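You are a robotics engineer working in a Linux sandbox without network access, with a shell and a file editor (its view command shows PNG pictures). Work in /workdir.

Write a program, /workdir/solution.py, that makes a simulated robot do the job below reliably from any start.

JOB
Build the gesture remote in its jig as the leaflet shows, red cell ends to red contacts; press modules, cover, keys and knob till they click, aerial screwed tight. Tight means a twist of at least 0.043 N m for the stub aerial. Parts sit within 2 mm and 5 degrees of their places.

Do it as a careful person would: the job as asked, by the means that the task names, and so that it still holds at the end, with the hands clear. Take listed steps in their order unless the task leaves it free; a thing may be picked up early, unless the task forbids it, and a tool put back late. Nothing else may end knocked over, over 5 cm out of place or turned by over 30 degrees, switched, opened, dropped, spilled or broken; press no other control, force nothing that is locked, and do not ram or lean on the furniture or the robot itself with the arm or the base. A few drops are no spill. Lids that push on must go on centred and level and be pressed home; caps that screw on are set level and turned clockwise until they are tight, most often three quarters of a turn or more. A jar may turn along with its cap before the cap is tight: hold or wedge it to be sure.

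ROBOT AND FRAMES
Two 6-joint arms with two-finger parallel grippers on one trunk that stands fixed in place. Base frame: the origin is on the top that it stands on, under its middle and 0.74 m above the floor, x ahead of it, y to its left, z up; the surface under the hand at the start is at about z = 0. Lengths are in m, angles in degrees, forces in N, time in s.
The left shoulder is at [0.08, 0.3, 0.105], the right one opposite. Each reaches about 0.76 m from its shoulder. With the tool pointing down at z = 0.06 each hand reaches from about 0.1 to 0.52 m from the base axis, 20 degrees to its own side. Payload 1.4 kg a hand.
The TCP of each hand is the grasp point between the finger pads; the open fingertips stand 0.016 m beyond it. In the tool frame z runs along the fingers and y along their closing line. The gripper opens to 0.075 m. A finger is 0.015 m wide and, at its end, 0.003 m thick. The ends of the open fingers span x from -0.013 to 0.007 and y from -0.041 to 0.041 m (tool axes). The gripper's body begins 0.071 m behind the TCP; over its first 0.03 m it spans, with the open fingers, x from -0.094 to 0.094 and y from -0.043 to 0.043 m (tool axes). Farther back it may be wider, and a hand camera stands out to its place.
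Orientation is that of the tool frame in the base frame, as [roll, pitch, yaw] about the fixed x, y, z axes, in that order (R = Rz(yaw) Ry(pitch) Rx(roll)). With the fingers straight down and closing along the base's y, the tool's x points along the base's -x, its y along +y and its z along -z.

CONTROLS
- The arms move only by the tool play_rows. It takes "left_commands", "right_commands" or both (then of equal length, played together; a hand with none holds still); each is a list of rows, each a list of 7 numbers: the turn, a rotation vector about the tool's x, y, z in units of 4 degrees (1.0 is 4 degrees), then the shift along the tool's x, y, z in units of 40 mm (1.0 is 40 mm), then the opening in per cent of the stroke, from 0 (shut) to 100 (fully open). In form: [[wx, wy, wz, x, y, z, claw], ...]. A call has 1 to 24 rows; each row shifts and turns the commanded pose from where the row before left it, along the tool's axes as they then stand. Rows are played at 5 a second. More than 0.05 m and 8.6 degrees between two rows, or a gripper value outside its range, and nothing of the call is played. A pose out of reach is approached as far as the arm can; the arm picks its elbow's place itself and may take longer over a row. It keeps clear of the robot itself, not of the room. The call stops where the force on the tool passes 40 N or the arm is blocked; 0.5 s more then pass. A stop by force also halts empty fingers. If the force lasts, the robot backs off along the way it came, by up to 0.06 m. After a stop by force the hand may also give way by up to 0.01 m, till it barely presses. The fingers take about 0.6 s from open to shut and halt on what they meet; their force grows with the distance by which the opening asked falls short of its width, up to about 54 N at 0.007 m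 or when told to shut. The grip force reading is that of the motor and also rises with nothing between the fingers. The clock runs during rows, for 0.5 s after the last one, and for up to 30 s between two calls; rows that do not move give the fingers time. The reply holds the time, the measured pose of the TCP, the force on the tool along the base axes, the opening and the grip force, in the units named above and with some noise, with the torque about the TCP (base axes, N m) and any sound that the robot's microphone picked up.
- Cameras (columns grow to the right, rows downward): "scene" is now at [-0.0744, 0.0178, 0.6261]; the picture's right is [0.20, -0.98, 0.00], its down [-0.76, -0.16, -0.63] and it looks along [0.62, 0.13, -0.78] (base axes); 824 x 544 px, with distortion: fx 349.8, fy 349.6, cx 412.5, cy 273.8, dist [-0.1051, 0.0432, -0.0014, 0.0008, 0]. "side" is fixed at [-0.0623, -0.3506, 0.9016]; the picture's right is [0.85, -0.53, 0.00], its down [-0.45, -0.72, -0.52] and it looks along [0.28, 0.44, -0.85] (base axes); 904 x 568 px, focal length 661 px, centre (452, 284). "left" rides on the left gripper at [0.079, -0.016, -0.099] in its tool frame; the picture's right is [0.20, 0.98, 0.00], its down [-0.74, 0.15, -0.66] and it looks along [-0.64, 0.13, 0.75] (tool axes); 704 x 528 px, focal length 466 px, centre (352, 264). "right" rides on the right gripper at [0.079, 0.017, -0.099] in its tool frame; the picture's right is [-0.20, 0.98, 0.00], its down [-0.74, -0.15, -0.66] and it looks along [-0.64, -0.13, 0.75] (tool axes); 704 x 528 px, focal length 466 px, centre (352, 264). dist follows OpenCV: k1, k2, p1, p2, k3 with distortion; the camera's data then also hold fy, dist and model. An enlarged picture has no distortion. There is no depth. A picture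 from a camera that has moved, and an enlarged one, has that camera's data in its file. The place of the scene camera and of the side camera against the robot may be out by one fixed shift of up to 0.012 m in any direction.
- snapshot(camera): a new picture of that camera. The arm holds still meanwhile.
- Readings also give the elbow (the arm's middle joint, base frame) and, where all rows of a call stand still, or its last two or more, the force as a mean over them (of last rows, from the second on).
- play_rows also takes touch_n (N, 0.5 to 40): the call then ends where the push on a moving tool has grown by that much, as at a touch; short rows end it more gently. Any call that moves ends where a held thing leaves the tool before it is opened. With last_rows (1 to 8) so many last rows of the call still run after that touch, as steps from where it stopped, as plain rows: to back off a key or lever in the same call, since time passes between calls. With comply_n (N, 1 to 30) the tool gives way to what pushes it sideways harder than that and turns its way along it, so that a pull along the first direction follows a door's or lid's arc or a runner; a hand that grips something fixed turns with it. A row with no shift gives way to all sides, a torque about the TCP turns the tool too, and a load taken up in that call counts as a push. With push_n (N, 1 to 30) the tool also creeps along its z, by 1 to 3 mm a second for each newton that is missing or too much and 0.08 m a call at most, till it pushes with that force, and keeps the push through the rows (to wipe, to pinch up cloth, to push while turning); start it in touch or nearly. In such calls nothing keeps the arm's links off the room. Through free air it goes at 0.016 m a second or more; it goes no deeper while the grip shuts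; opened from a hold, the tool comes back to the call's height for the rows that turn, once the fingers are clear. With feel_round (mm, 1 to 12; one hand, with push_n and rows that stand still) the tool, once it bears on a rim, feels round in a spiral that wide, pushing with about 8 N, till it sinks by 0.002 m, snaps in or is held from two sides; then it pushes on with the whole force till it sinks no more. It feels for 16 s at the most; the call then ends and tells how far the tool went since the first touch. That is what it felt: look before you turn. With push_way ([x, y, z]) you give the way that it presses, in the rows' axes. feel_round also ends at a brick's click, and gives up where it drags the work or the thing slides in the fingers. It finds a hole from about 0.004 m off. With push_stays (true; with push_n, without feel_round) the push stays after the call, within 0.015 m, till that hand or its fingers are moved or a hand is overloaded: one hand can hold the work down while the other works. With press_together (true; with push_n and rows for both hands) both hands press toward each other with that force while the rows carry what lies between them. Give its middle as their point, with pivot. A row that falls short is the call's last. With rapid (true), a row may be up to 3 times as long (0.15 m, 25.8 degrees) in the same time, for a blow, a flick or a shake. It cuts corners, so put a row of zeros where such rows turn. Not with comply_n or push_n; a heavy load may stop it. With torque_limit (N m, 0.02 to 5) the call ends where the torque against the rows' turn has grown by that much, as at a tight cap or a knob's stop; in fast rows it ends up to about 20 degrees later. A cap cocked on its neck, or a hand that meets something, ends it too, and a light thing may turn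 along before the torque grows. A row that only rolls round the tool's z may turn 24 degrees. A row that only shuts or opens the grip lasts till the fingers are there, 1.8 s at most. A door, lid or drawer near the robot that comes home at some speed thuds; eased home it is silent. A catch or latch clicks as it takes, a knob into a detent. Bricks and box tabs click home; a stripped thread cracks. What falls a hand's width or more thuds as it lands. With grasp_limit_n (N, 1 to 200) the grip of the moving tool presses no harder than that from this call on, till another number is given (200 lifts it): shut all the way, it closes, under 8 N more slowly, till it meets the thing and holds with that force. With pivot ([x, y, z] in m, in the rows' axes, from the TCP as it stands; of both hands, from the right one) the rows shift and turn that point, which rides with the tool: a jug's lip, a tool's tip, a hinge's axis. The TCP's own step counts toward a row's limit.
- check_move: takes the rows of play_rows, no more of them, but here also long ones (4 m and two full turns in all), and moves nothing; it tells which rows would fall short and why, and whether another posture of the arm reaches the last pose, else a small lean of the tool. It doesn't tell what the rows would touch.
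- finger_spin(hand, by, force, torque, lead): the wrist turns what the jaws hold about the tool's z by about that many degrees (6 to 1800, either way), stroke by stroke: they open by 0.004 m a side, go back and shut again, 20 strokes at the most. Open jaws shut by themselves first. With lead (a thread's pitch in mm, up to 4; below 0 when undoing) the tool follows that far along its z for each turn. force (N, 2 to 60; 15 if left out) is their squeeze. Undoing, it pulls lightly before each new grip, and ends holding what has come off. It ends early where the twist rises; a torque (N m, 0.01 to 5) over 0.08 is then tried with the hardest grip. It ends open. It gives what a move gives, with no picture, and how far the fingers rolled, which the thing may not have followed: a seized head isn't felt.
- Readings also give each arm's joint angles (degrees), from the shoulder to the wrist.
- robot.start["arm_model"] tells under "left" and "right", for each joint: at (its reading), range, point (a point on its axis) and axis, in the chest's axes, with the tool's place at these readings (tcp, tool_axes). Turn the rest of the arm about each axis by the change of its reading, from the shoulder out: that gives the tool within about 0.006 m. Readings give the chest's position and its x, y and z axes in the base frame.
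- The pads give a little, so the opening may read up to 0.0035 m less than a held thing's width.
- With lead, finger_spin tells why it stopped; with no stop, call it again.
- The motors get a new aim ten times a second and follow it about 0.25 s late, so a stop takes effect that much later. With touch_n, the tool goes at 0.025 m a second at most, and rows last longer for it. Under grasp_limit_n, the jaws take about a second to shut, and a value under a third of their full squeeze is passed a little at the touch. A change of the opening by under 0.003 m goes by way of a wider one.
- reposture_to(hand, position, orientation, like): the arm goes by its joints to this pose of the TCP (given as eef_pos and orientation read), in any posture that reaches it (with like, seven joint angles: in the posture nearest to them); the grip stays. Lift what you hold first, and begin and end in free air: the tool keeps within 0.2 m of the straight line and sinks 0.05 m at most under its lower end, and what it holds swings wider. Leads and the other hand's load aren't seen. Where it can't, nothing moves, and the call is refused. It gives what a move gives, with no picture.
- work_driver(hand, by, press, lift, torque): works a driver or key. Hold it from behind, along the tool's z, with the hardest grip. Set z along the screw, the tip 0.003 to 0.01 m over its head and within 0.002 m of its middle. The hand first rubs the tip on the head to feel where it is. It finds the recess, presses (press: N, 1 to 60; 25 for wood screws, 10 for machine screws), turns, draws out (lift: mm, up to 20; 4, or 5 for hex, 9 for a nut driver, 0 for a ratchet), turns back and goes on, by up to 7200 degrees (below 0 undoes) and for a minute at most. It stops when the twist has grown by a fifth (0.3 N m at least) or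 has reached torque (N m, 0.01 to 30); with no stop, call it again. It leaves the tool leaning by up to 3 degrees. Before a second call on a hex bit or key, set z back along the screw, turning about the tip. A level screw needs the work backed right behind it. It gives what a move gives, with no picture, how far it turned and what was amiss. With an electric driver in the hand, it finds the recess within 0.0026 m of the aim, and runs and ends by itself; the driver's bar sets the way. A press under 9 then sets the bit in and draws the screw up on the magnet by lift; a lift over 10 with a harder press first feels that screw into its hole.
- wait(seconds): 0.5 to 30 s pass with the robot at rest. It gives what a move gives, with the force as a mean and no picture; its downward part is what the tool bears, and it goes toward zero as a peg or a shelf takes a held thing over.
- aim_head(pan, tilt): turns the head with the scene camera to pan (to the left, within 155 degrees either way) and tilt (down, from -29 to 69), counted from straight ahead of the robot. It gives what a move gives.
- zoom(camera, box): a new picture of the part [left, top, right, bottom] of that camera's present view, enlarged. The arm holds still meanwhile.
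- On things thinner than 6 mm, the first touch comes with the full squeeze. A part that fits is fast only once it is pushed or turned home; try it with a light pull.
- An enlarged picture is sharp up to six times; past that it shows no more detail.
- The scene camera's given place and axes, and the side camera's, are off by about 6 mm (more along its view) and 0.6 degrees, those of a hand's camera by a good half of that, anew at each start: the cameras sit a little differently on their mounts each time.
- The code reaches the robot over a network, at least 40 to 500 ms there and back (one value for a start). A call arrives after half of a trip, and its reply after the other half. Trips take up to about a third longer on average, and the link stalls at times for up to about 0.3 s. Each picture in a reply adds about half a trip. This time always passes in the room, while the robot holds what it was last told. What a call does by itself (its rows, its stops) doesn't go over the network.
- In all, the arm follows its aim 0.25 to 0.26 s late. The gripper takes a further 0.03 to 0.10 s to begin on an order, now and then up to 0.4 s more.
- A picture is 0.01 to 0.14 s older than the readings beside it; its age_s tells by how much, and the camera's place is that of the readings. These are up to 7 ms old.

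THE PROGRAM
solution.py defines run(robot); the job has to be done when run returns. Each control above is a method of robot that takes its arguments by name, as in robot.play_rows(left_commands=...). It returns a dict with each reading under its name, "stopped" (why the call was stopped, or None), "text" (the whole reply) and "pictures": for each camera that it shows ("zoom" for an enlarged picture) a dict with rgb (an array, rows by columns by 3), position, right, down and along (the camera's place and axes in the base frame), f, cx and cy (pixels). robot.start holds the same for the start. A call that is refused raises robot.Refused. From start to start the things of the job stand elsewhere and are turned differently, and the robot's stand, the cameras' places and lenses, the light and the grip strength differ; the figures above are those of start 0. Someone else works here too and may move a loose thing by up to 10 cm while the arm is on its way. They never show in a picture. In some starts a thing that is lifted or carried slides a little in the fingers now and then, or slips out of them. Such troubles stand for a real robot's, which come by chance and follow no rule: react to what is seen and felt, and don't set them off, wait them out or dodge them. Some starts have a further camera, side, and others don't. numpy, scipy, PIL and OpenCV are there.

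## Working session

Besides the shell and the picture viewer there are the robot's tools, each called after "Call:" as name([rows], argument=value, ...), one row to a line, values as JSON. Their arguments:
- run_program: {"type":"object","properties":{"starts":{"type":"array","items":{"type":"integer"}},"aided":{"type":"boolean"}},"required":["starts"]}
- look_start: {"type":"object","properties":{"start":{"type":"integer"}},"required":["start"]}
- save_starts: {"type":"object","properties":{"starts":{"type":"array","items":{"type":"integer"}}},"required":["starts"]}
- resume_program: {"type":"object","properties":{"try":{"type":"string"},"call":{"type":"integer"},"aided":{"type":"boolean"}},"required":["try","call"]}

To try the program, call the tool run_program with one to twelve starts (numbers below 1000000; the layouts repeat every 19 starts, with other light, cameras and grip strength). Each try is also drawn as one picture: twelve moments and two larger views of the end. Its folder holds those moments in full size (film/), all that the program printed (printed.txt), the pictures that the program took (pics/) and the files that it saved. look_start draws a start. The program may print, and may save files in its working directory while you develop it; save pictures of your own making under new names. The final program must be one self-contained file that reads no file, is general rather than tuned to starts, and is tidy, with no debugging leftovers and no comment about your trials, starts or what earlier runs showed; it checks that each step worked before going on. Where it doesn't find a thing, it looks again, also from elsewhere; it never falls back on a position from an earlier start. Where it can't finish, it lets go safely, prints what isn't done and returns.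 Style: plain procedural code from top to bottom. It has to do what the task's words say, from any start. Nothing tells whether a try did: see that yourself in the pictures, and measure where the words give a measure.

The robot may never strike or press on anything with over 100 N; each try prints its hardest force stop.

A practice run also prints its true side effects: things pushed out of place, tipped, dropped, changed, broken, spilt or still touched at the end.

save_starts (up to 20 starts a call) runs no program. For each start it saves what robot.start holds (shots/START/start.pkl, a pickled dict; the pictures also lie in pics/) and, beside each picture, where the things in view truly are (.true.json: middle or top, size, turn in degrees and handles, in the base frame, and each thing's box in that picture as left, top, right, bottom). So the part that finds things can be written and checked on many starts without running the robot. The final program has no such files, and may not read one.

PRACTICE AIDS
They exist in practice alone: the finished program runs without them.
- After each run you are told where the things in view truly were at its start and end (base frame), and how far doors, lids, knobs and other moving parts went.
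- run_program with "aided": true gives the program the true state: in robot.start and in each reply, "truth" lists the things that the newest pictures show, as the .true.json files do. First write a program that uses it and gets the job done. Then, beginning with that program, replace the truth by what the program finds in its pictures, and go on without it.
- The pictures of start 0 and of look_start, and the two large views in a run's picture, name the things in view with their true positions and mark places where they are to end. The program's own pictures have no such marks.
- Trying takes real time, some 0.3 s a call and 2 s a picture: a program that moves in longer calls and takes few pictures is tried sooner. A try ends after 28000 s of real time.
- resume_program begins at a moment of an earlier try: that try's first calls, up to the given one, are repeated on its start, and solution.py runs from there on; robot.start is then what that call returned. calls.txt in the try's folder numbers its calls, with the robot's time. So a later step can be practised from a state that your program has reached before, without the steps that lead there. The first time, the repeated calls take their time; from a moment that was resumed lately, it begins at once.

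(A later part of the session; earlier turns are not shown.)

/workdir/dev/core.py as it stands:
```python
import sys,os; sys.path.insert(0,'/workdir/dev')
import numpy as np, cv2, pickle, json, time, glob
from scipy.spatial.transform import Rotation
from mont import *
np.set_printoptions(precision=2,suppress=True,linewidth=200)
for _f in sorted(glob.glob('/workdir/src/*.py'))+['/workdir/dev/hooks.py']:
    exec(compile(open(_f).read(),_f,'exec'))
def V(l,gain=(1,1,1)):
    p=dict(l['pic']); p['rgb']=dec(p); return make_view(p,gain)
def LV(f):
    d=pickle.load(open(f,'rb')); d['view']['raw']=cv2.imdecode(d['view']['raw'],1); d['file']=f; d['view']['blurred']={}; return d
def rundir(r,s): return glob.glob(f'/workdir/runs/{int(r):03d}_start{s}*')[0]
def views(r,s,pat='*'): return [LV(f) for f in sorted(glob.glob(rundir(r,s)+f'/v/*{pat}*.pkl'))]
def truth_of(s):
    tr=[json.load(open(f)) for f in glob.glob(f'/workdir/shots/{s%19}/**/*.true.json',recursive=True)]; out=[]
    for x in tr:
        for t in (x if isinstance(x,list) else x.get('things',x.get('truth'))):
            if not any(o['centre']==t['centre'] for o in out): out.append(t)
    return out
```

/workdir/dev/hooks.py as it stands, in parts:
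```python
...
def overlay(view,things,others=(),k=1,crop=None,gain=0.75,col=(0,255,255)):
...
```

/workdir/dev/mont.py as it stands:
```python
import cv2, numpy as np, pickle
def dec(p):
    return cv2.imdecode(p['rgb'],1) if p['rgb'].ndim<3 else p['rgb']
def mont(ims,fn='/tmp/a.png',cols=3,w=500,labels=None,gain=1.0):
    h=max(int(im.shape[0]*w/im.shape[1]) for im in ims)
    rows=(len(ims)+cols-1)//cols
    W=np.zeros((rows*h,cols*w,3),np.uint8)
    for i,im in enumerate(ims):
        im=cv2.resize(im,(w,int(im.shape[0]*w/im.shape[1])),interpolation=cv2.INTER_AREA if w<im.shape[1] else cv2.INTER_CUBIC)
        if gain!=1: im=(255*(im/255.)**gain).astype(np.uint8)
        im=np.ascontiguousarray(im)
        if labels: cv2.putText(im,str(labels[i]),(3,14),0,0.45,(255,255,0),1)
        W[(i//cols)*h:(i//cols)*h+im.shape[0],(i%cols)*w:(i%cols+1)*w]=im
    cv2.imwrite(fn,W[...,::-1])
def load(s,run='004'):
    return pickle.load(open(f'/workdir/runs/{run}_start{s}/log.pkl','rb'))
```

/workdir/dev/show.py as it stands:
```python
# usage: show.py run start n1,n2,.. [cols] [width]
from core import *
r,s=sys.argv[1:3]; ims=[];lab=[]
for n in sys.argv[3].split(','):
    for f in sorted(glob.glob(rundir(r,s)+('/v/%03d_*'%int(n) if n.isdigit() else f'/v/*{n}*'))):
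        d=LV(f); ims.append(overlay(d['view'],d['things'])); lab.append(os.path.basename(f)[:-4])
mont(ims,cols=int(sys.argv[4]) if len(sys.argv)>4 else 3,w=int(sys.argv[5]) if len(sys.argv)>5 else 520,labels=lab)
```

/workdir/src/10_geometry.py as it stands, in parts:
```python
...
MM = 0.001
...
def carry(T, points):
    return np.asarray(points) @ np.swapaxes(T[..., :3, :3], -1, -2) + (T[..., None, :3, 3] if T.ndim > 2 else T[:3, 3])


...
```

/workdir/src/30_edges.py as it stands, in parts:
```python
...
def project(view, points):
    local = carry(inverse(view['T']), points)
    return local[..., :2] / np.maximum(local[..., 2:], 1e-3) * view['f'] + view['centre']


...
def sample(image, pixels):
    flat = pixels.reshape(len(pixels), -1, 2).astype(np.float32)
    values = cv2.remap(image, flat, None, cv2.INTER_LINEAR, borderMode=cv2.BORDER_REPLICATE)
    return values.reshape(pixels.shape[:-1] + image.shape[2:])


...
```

```bash
cd /workdir; python dev/show.py 11 18 112,113,114,117 2 700; grep -B12 -m1 'ERR radio' runs/011_start18/log.txt | grep -v stops| cut -c1-200; grep 'green key' runs/011_start18/log.txt | grep -v search | cut -c1-200|head -20
```

```text
  472   36 look radio module (0.71 0.69) [-1.2 -3.7 -2.7] 0.10 14.63
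  472   36 plan radio module right 0.36 True tilt 9.92 8.74 2.31
  476   36    sink 22.00 [-1.4 -1.3 22.3] [-0.2 0.3 -0.3]
  477   36    sink 14 [-0.7 -0.5 13.6] [-0.2 0.1 -0.3]
  478   36    sink 9 [1.4 -0.1 10.3] [-0.1 0.0 -0.3]
  479   36    sink 4 [-0.4 0.1 6.7] [-0.2 0.1 -0.3]
  481   36    sink 0 [-3.6 -0.5 2.9] [-0.3 0.7 -0.2]
  482   36 grip 18.00 22.80 [-3.0 -0.6 6.5 -0.4 0.5 -0.0]
  487   36 ERR radio module the fingers missed the radio module
   16    8 found green key [206.3 -161.3 7.7] 89.83 0.45 0.65
  833   45 plan green key right 8.90 False tilt 39.83 241.04 171.06
  846   46   view 111 look green key
  846   46 look green key (0.57 0.78) [2.4 -6.5 -1.1] 90.54 -1.45
  846   47 plan green key right 8.63 False tilt 50.54 8.64 11.05
  872   47 in hand green key 0.68 [0.3 -1.2 -0.7 2.9 6.2 1.7] w 13.90
  872   47   view 112 hand green key
  879   48   view 113 look green key
  879   48 look green key (0.72 0.87) [-11.1 -0.5 -29.5] 89.47 19.64
  879   48 plan green key left 8.79 False tilt 39.47 680.48 164.57
  905   49   view 114 look green key
  905   49 look green key None None None None
  905   49 ERR green key the green key is not where it was
  917   50 found green key [261.8 4.9 26.0] 89.11 0.47 0.96
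  917   51 plan green key left 8.75 False tilt 39.11 676.19 163.79
  931   52   view 117 look green key
  931   52 look green key None None None None
  931   52 ERR green key the green key is not where it was
  942   52 found green key [261.8 4.8 25.9] 89.14 0.50 0.96
  942   53 plan green key left 8.75 False tilt 39.14 676.23 163.73
```

View /tmp/a.png

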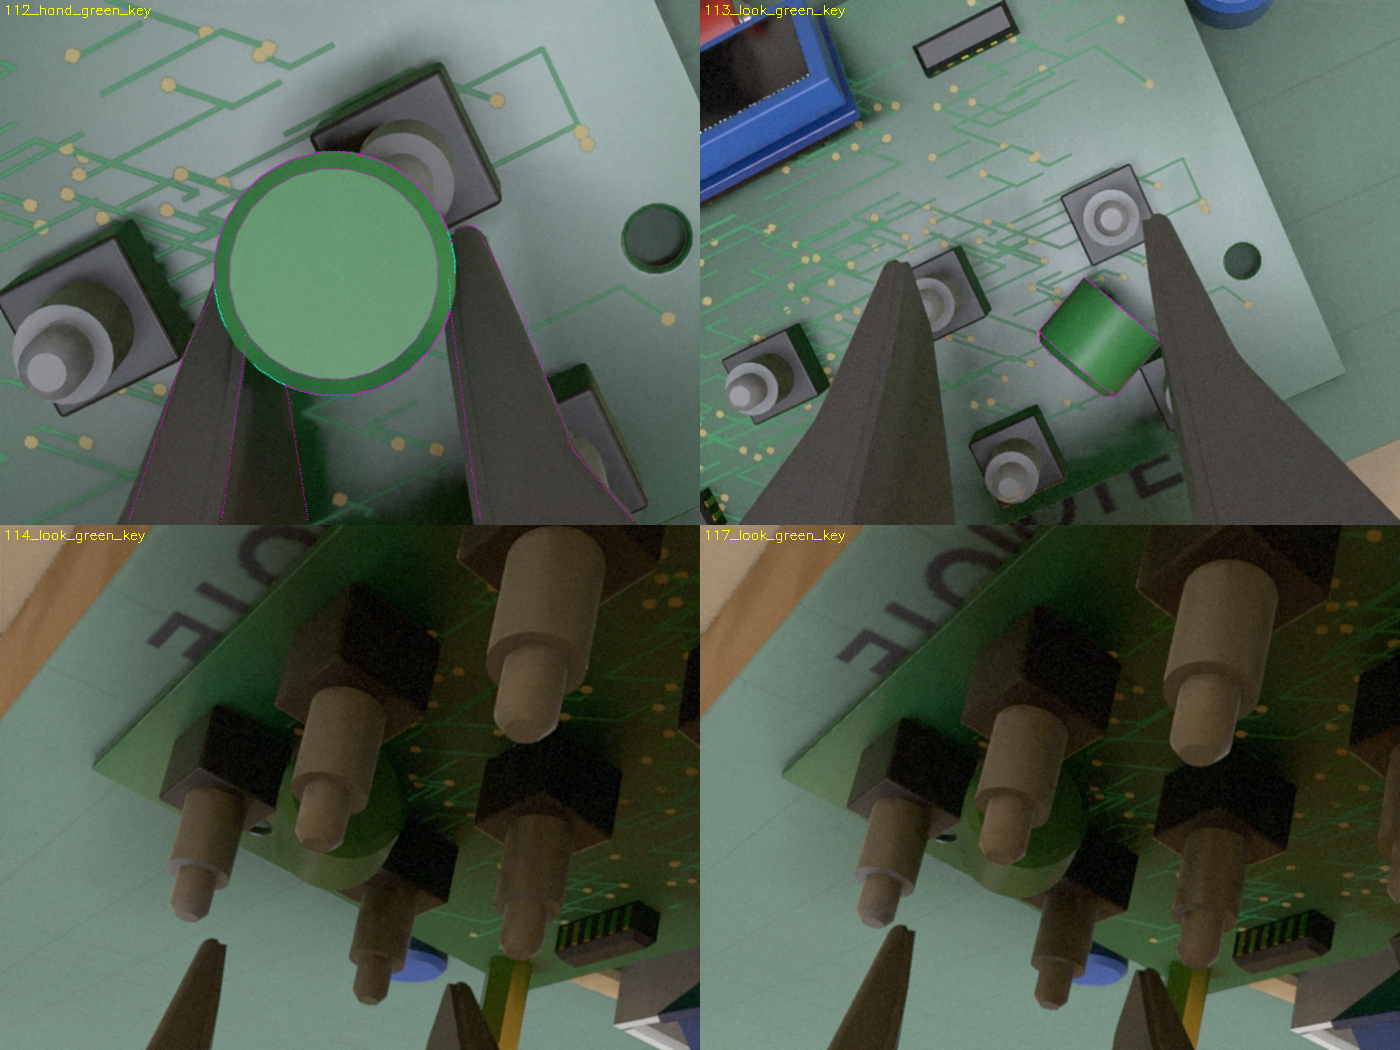

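```bash
cd /workdir; cat > /tmp/m.py <<'E'
import sys; sys.path.insert(0,'/workdir/dev')
from core import *
ims=[];lab=[]
for s in (0,8):
  for pat in ('released_screen','released_tilt','released_radio','released_buzzer'):
    d=views(11,s,pat)[0]; ims.append(overlay(d['view'],[])); lab.append(f'{s} {pat}')
mont(ims,cols=4,w=440,labels=lab)
E
python /tmp/m.py; cat runs/011_start*/log.txt | grep '  reply' | sed -E 's/^ *[0-9]+ +[0-9]+ +reply (left|right) [0-9]+ //; s/F \[.*//; s/[0-9.]+/N/g' | sort | uniq -c | sort -rn | cut -c1-260 | head -20
```

```text
    292 {}  {'stops so far': 'N, the hardest at N N'} 
     41 {'push_n': N}  {'stops so far': 'N, the hardest at N N'} 
     15 {'push_n': N}  {'heard': 'snap'} 
     11 {'grasp_limit_n': N}  {'stops so far': 'N, the hardest at N N'} 
      7 {}  {'heard': 'snap'} 
      1 {} stopped in row N (right hand): the held thing left the tool; the commanded pose is now the measured one {'heard': 'thud', 'stops so far': 'N, the hardest at N N'} 
      1 {} stopped in row N (right hand): the force on the tool passed its limit at N N (the readings are from after the {'stops so far': 'N, the hardest at N N'} 
      1 {'touch_n': N} stopped in row N (right hand): the force on the tool changed by as much as was asked; the commanded pose now l {'stops so far': 'N, the hardest at N N'} 
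      1 {'touch_n': N} stopped in row N (left hand): the force on the tool changed by as much as was asked; the commanded pose now li {'stops so far': 'N, the hardest at N N'} 
      1 {'touch_n': N} stopped in row N (left hand): the force on the tool changed by as much as was asked; the commanded pose now li  
      1 {'grasp_limit_n': N} stopped in row N (right hand): the force on the tool passed its limit at N N (the readings are from after the {'stops so far': 'N, the hardest at N N'} 
```

View /tmp/a.png

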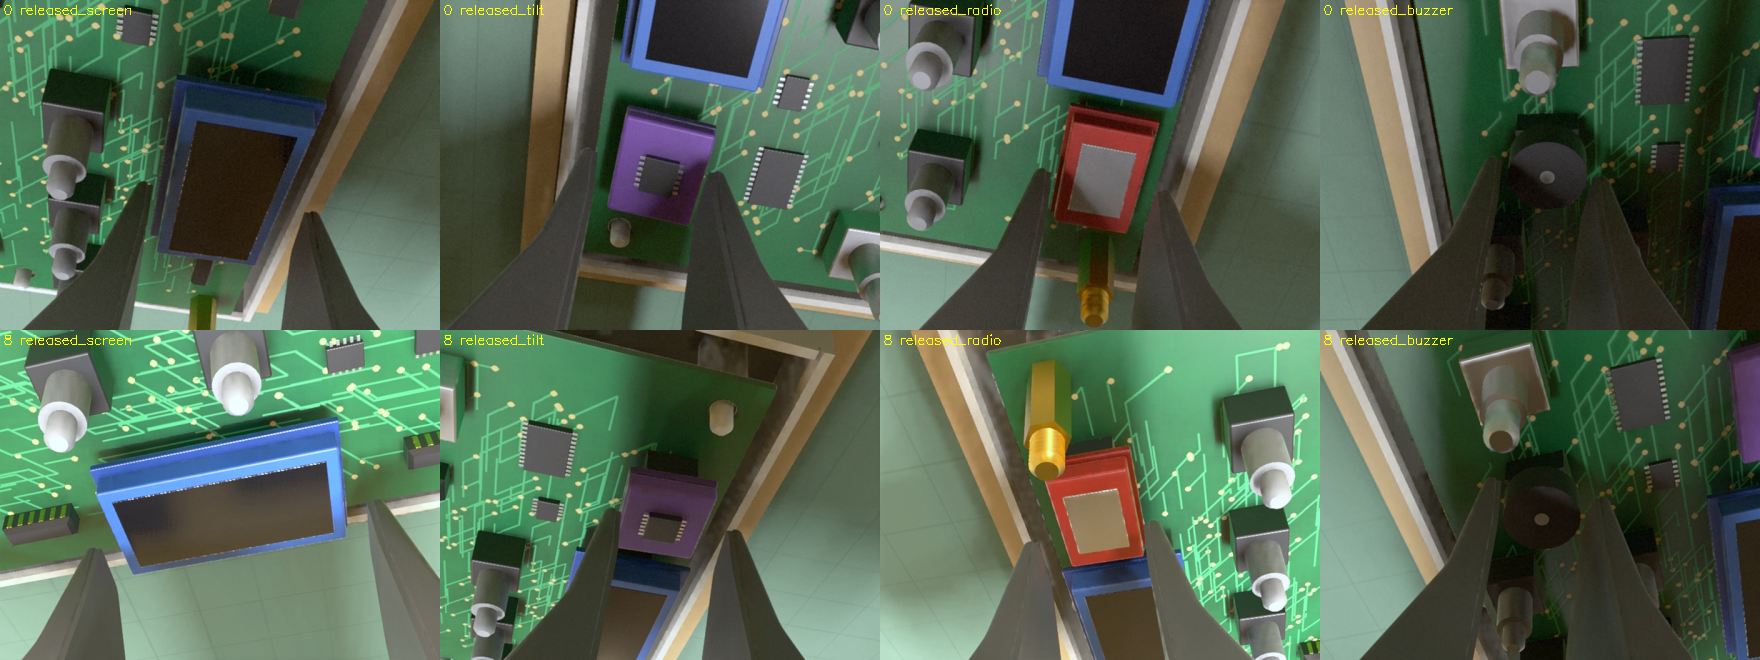

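```bash
cd /workdir; cat > /tmp/m.py <<'E'
import sys; sys.path.insert(0,'/workdir/dev')
from core import *
ims=[];lab=[]
for s,pat in ((0,'scan_scene'),(18,'scan_scene'),(0,'look_board'),(8,'look_board'),(0,'look_buzzer'),(0,'look_aerial')):
    d=views(11,s,pat)[-1]; v=d['view']
    u,w=np.meshgrid(np.arange(-340,-100,.4),np.arange(180,-20,-.4))
    P=np.stack([u,w,0*u+10],-1)*MM
    im=sample(overlay(v,[]),project(v,carry(d['bench'],P.reshape(-1,3)).reshape(P.shape))).copy()
    for x in range(-340,-100,20): im[:8,int((x+340)/.4)]=255; cv2.putText(im,str(x),(int((x+340)/.4)-12,30),0,.35,(255,255,255))
    for y in range(0,180,20): im[int((180-y)/.4),:8]=255; cv2.putText(im,str(y),(10,int((180-y)/.4)+4),0,.35,(255,255,255))
    ims.append(im); lab.append(f'{s} {pat}')
mont(ims,cols=3,w=600,labels=lab)
E
python /tmp/m.py
```

```text
(no output)
```

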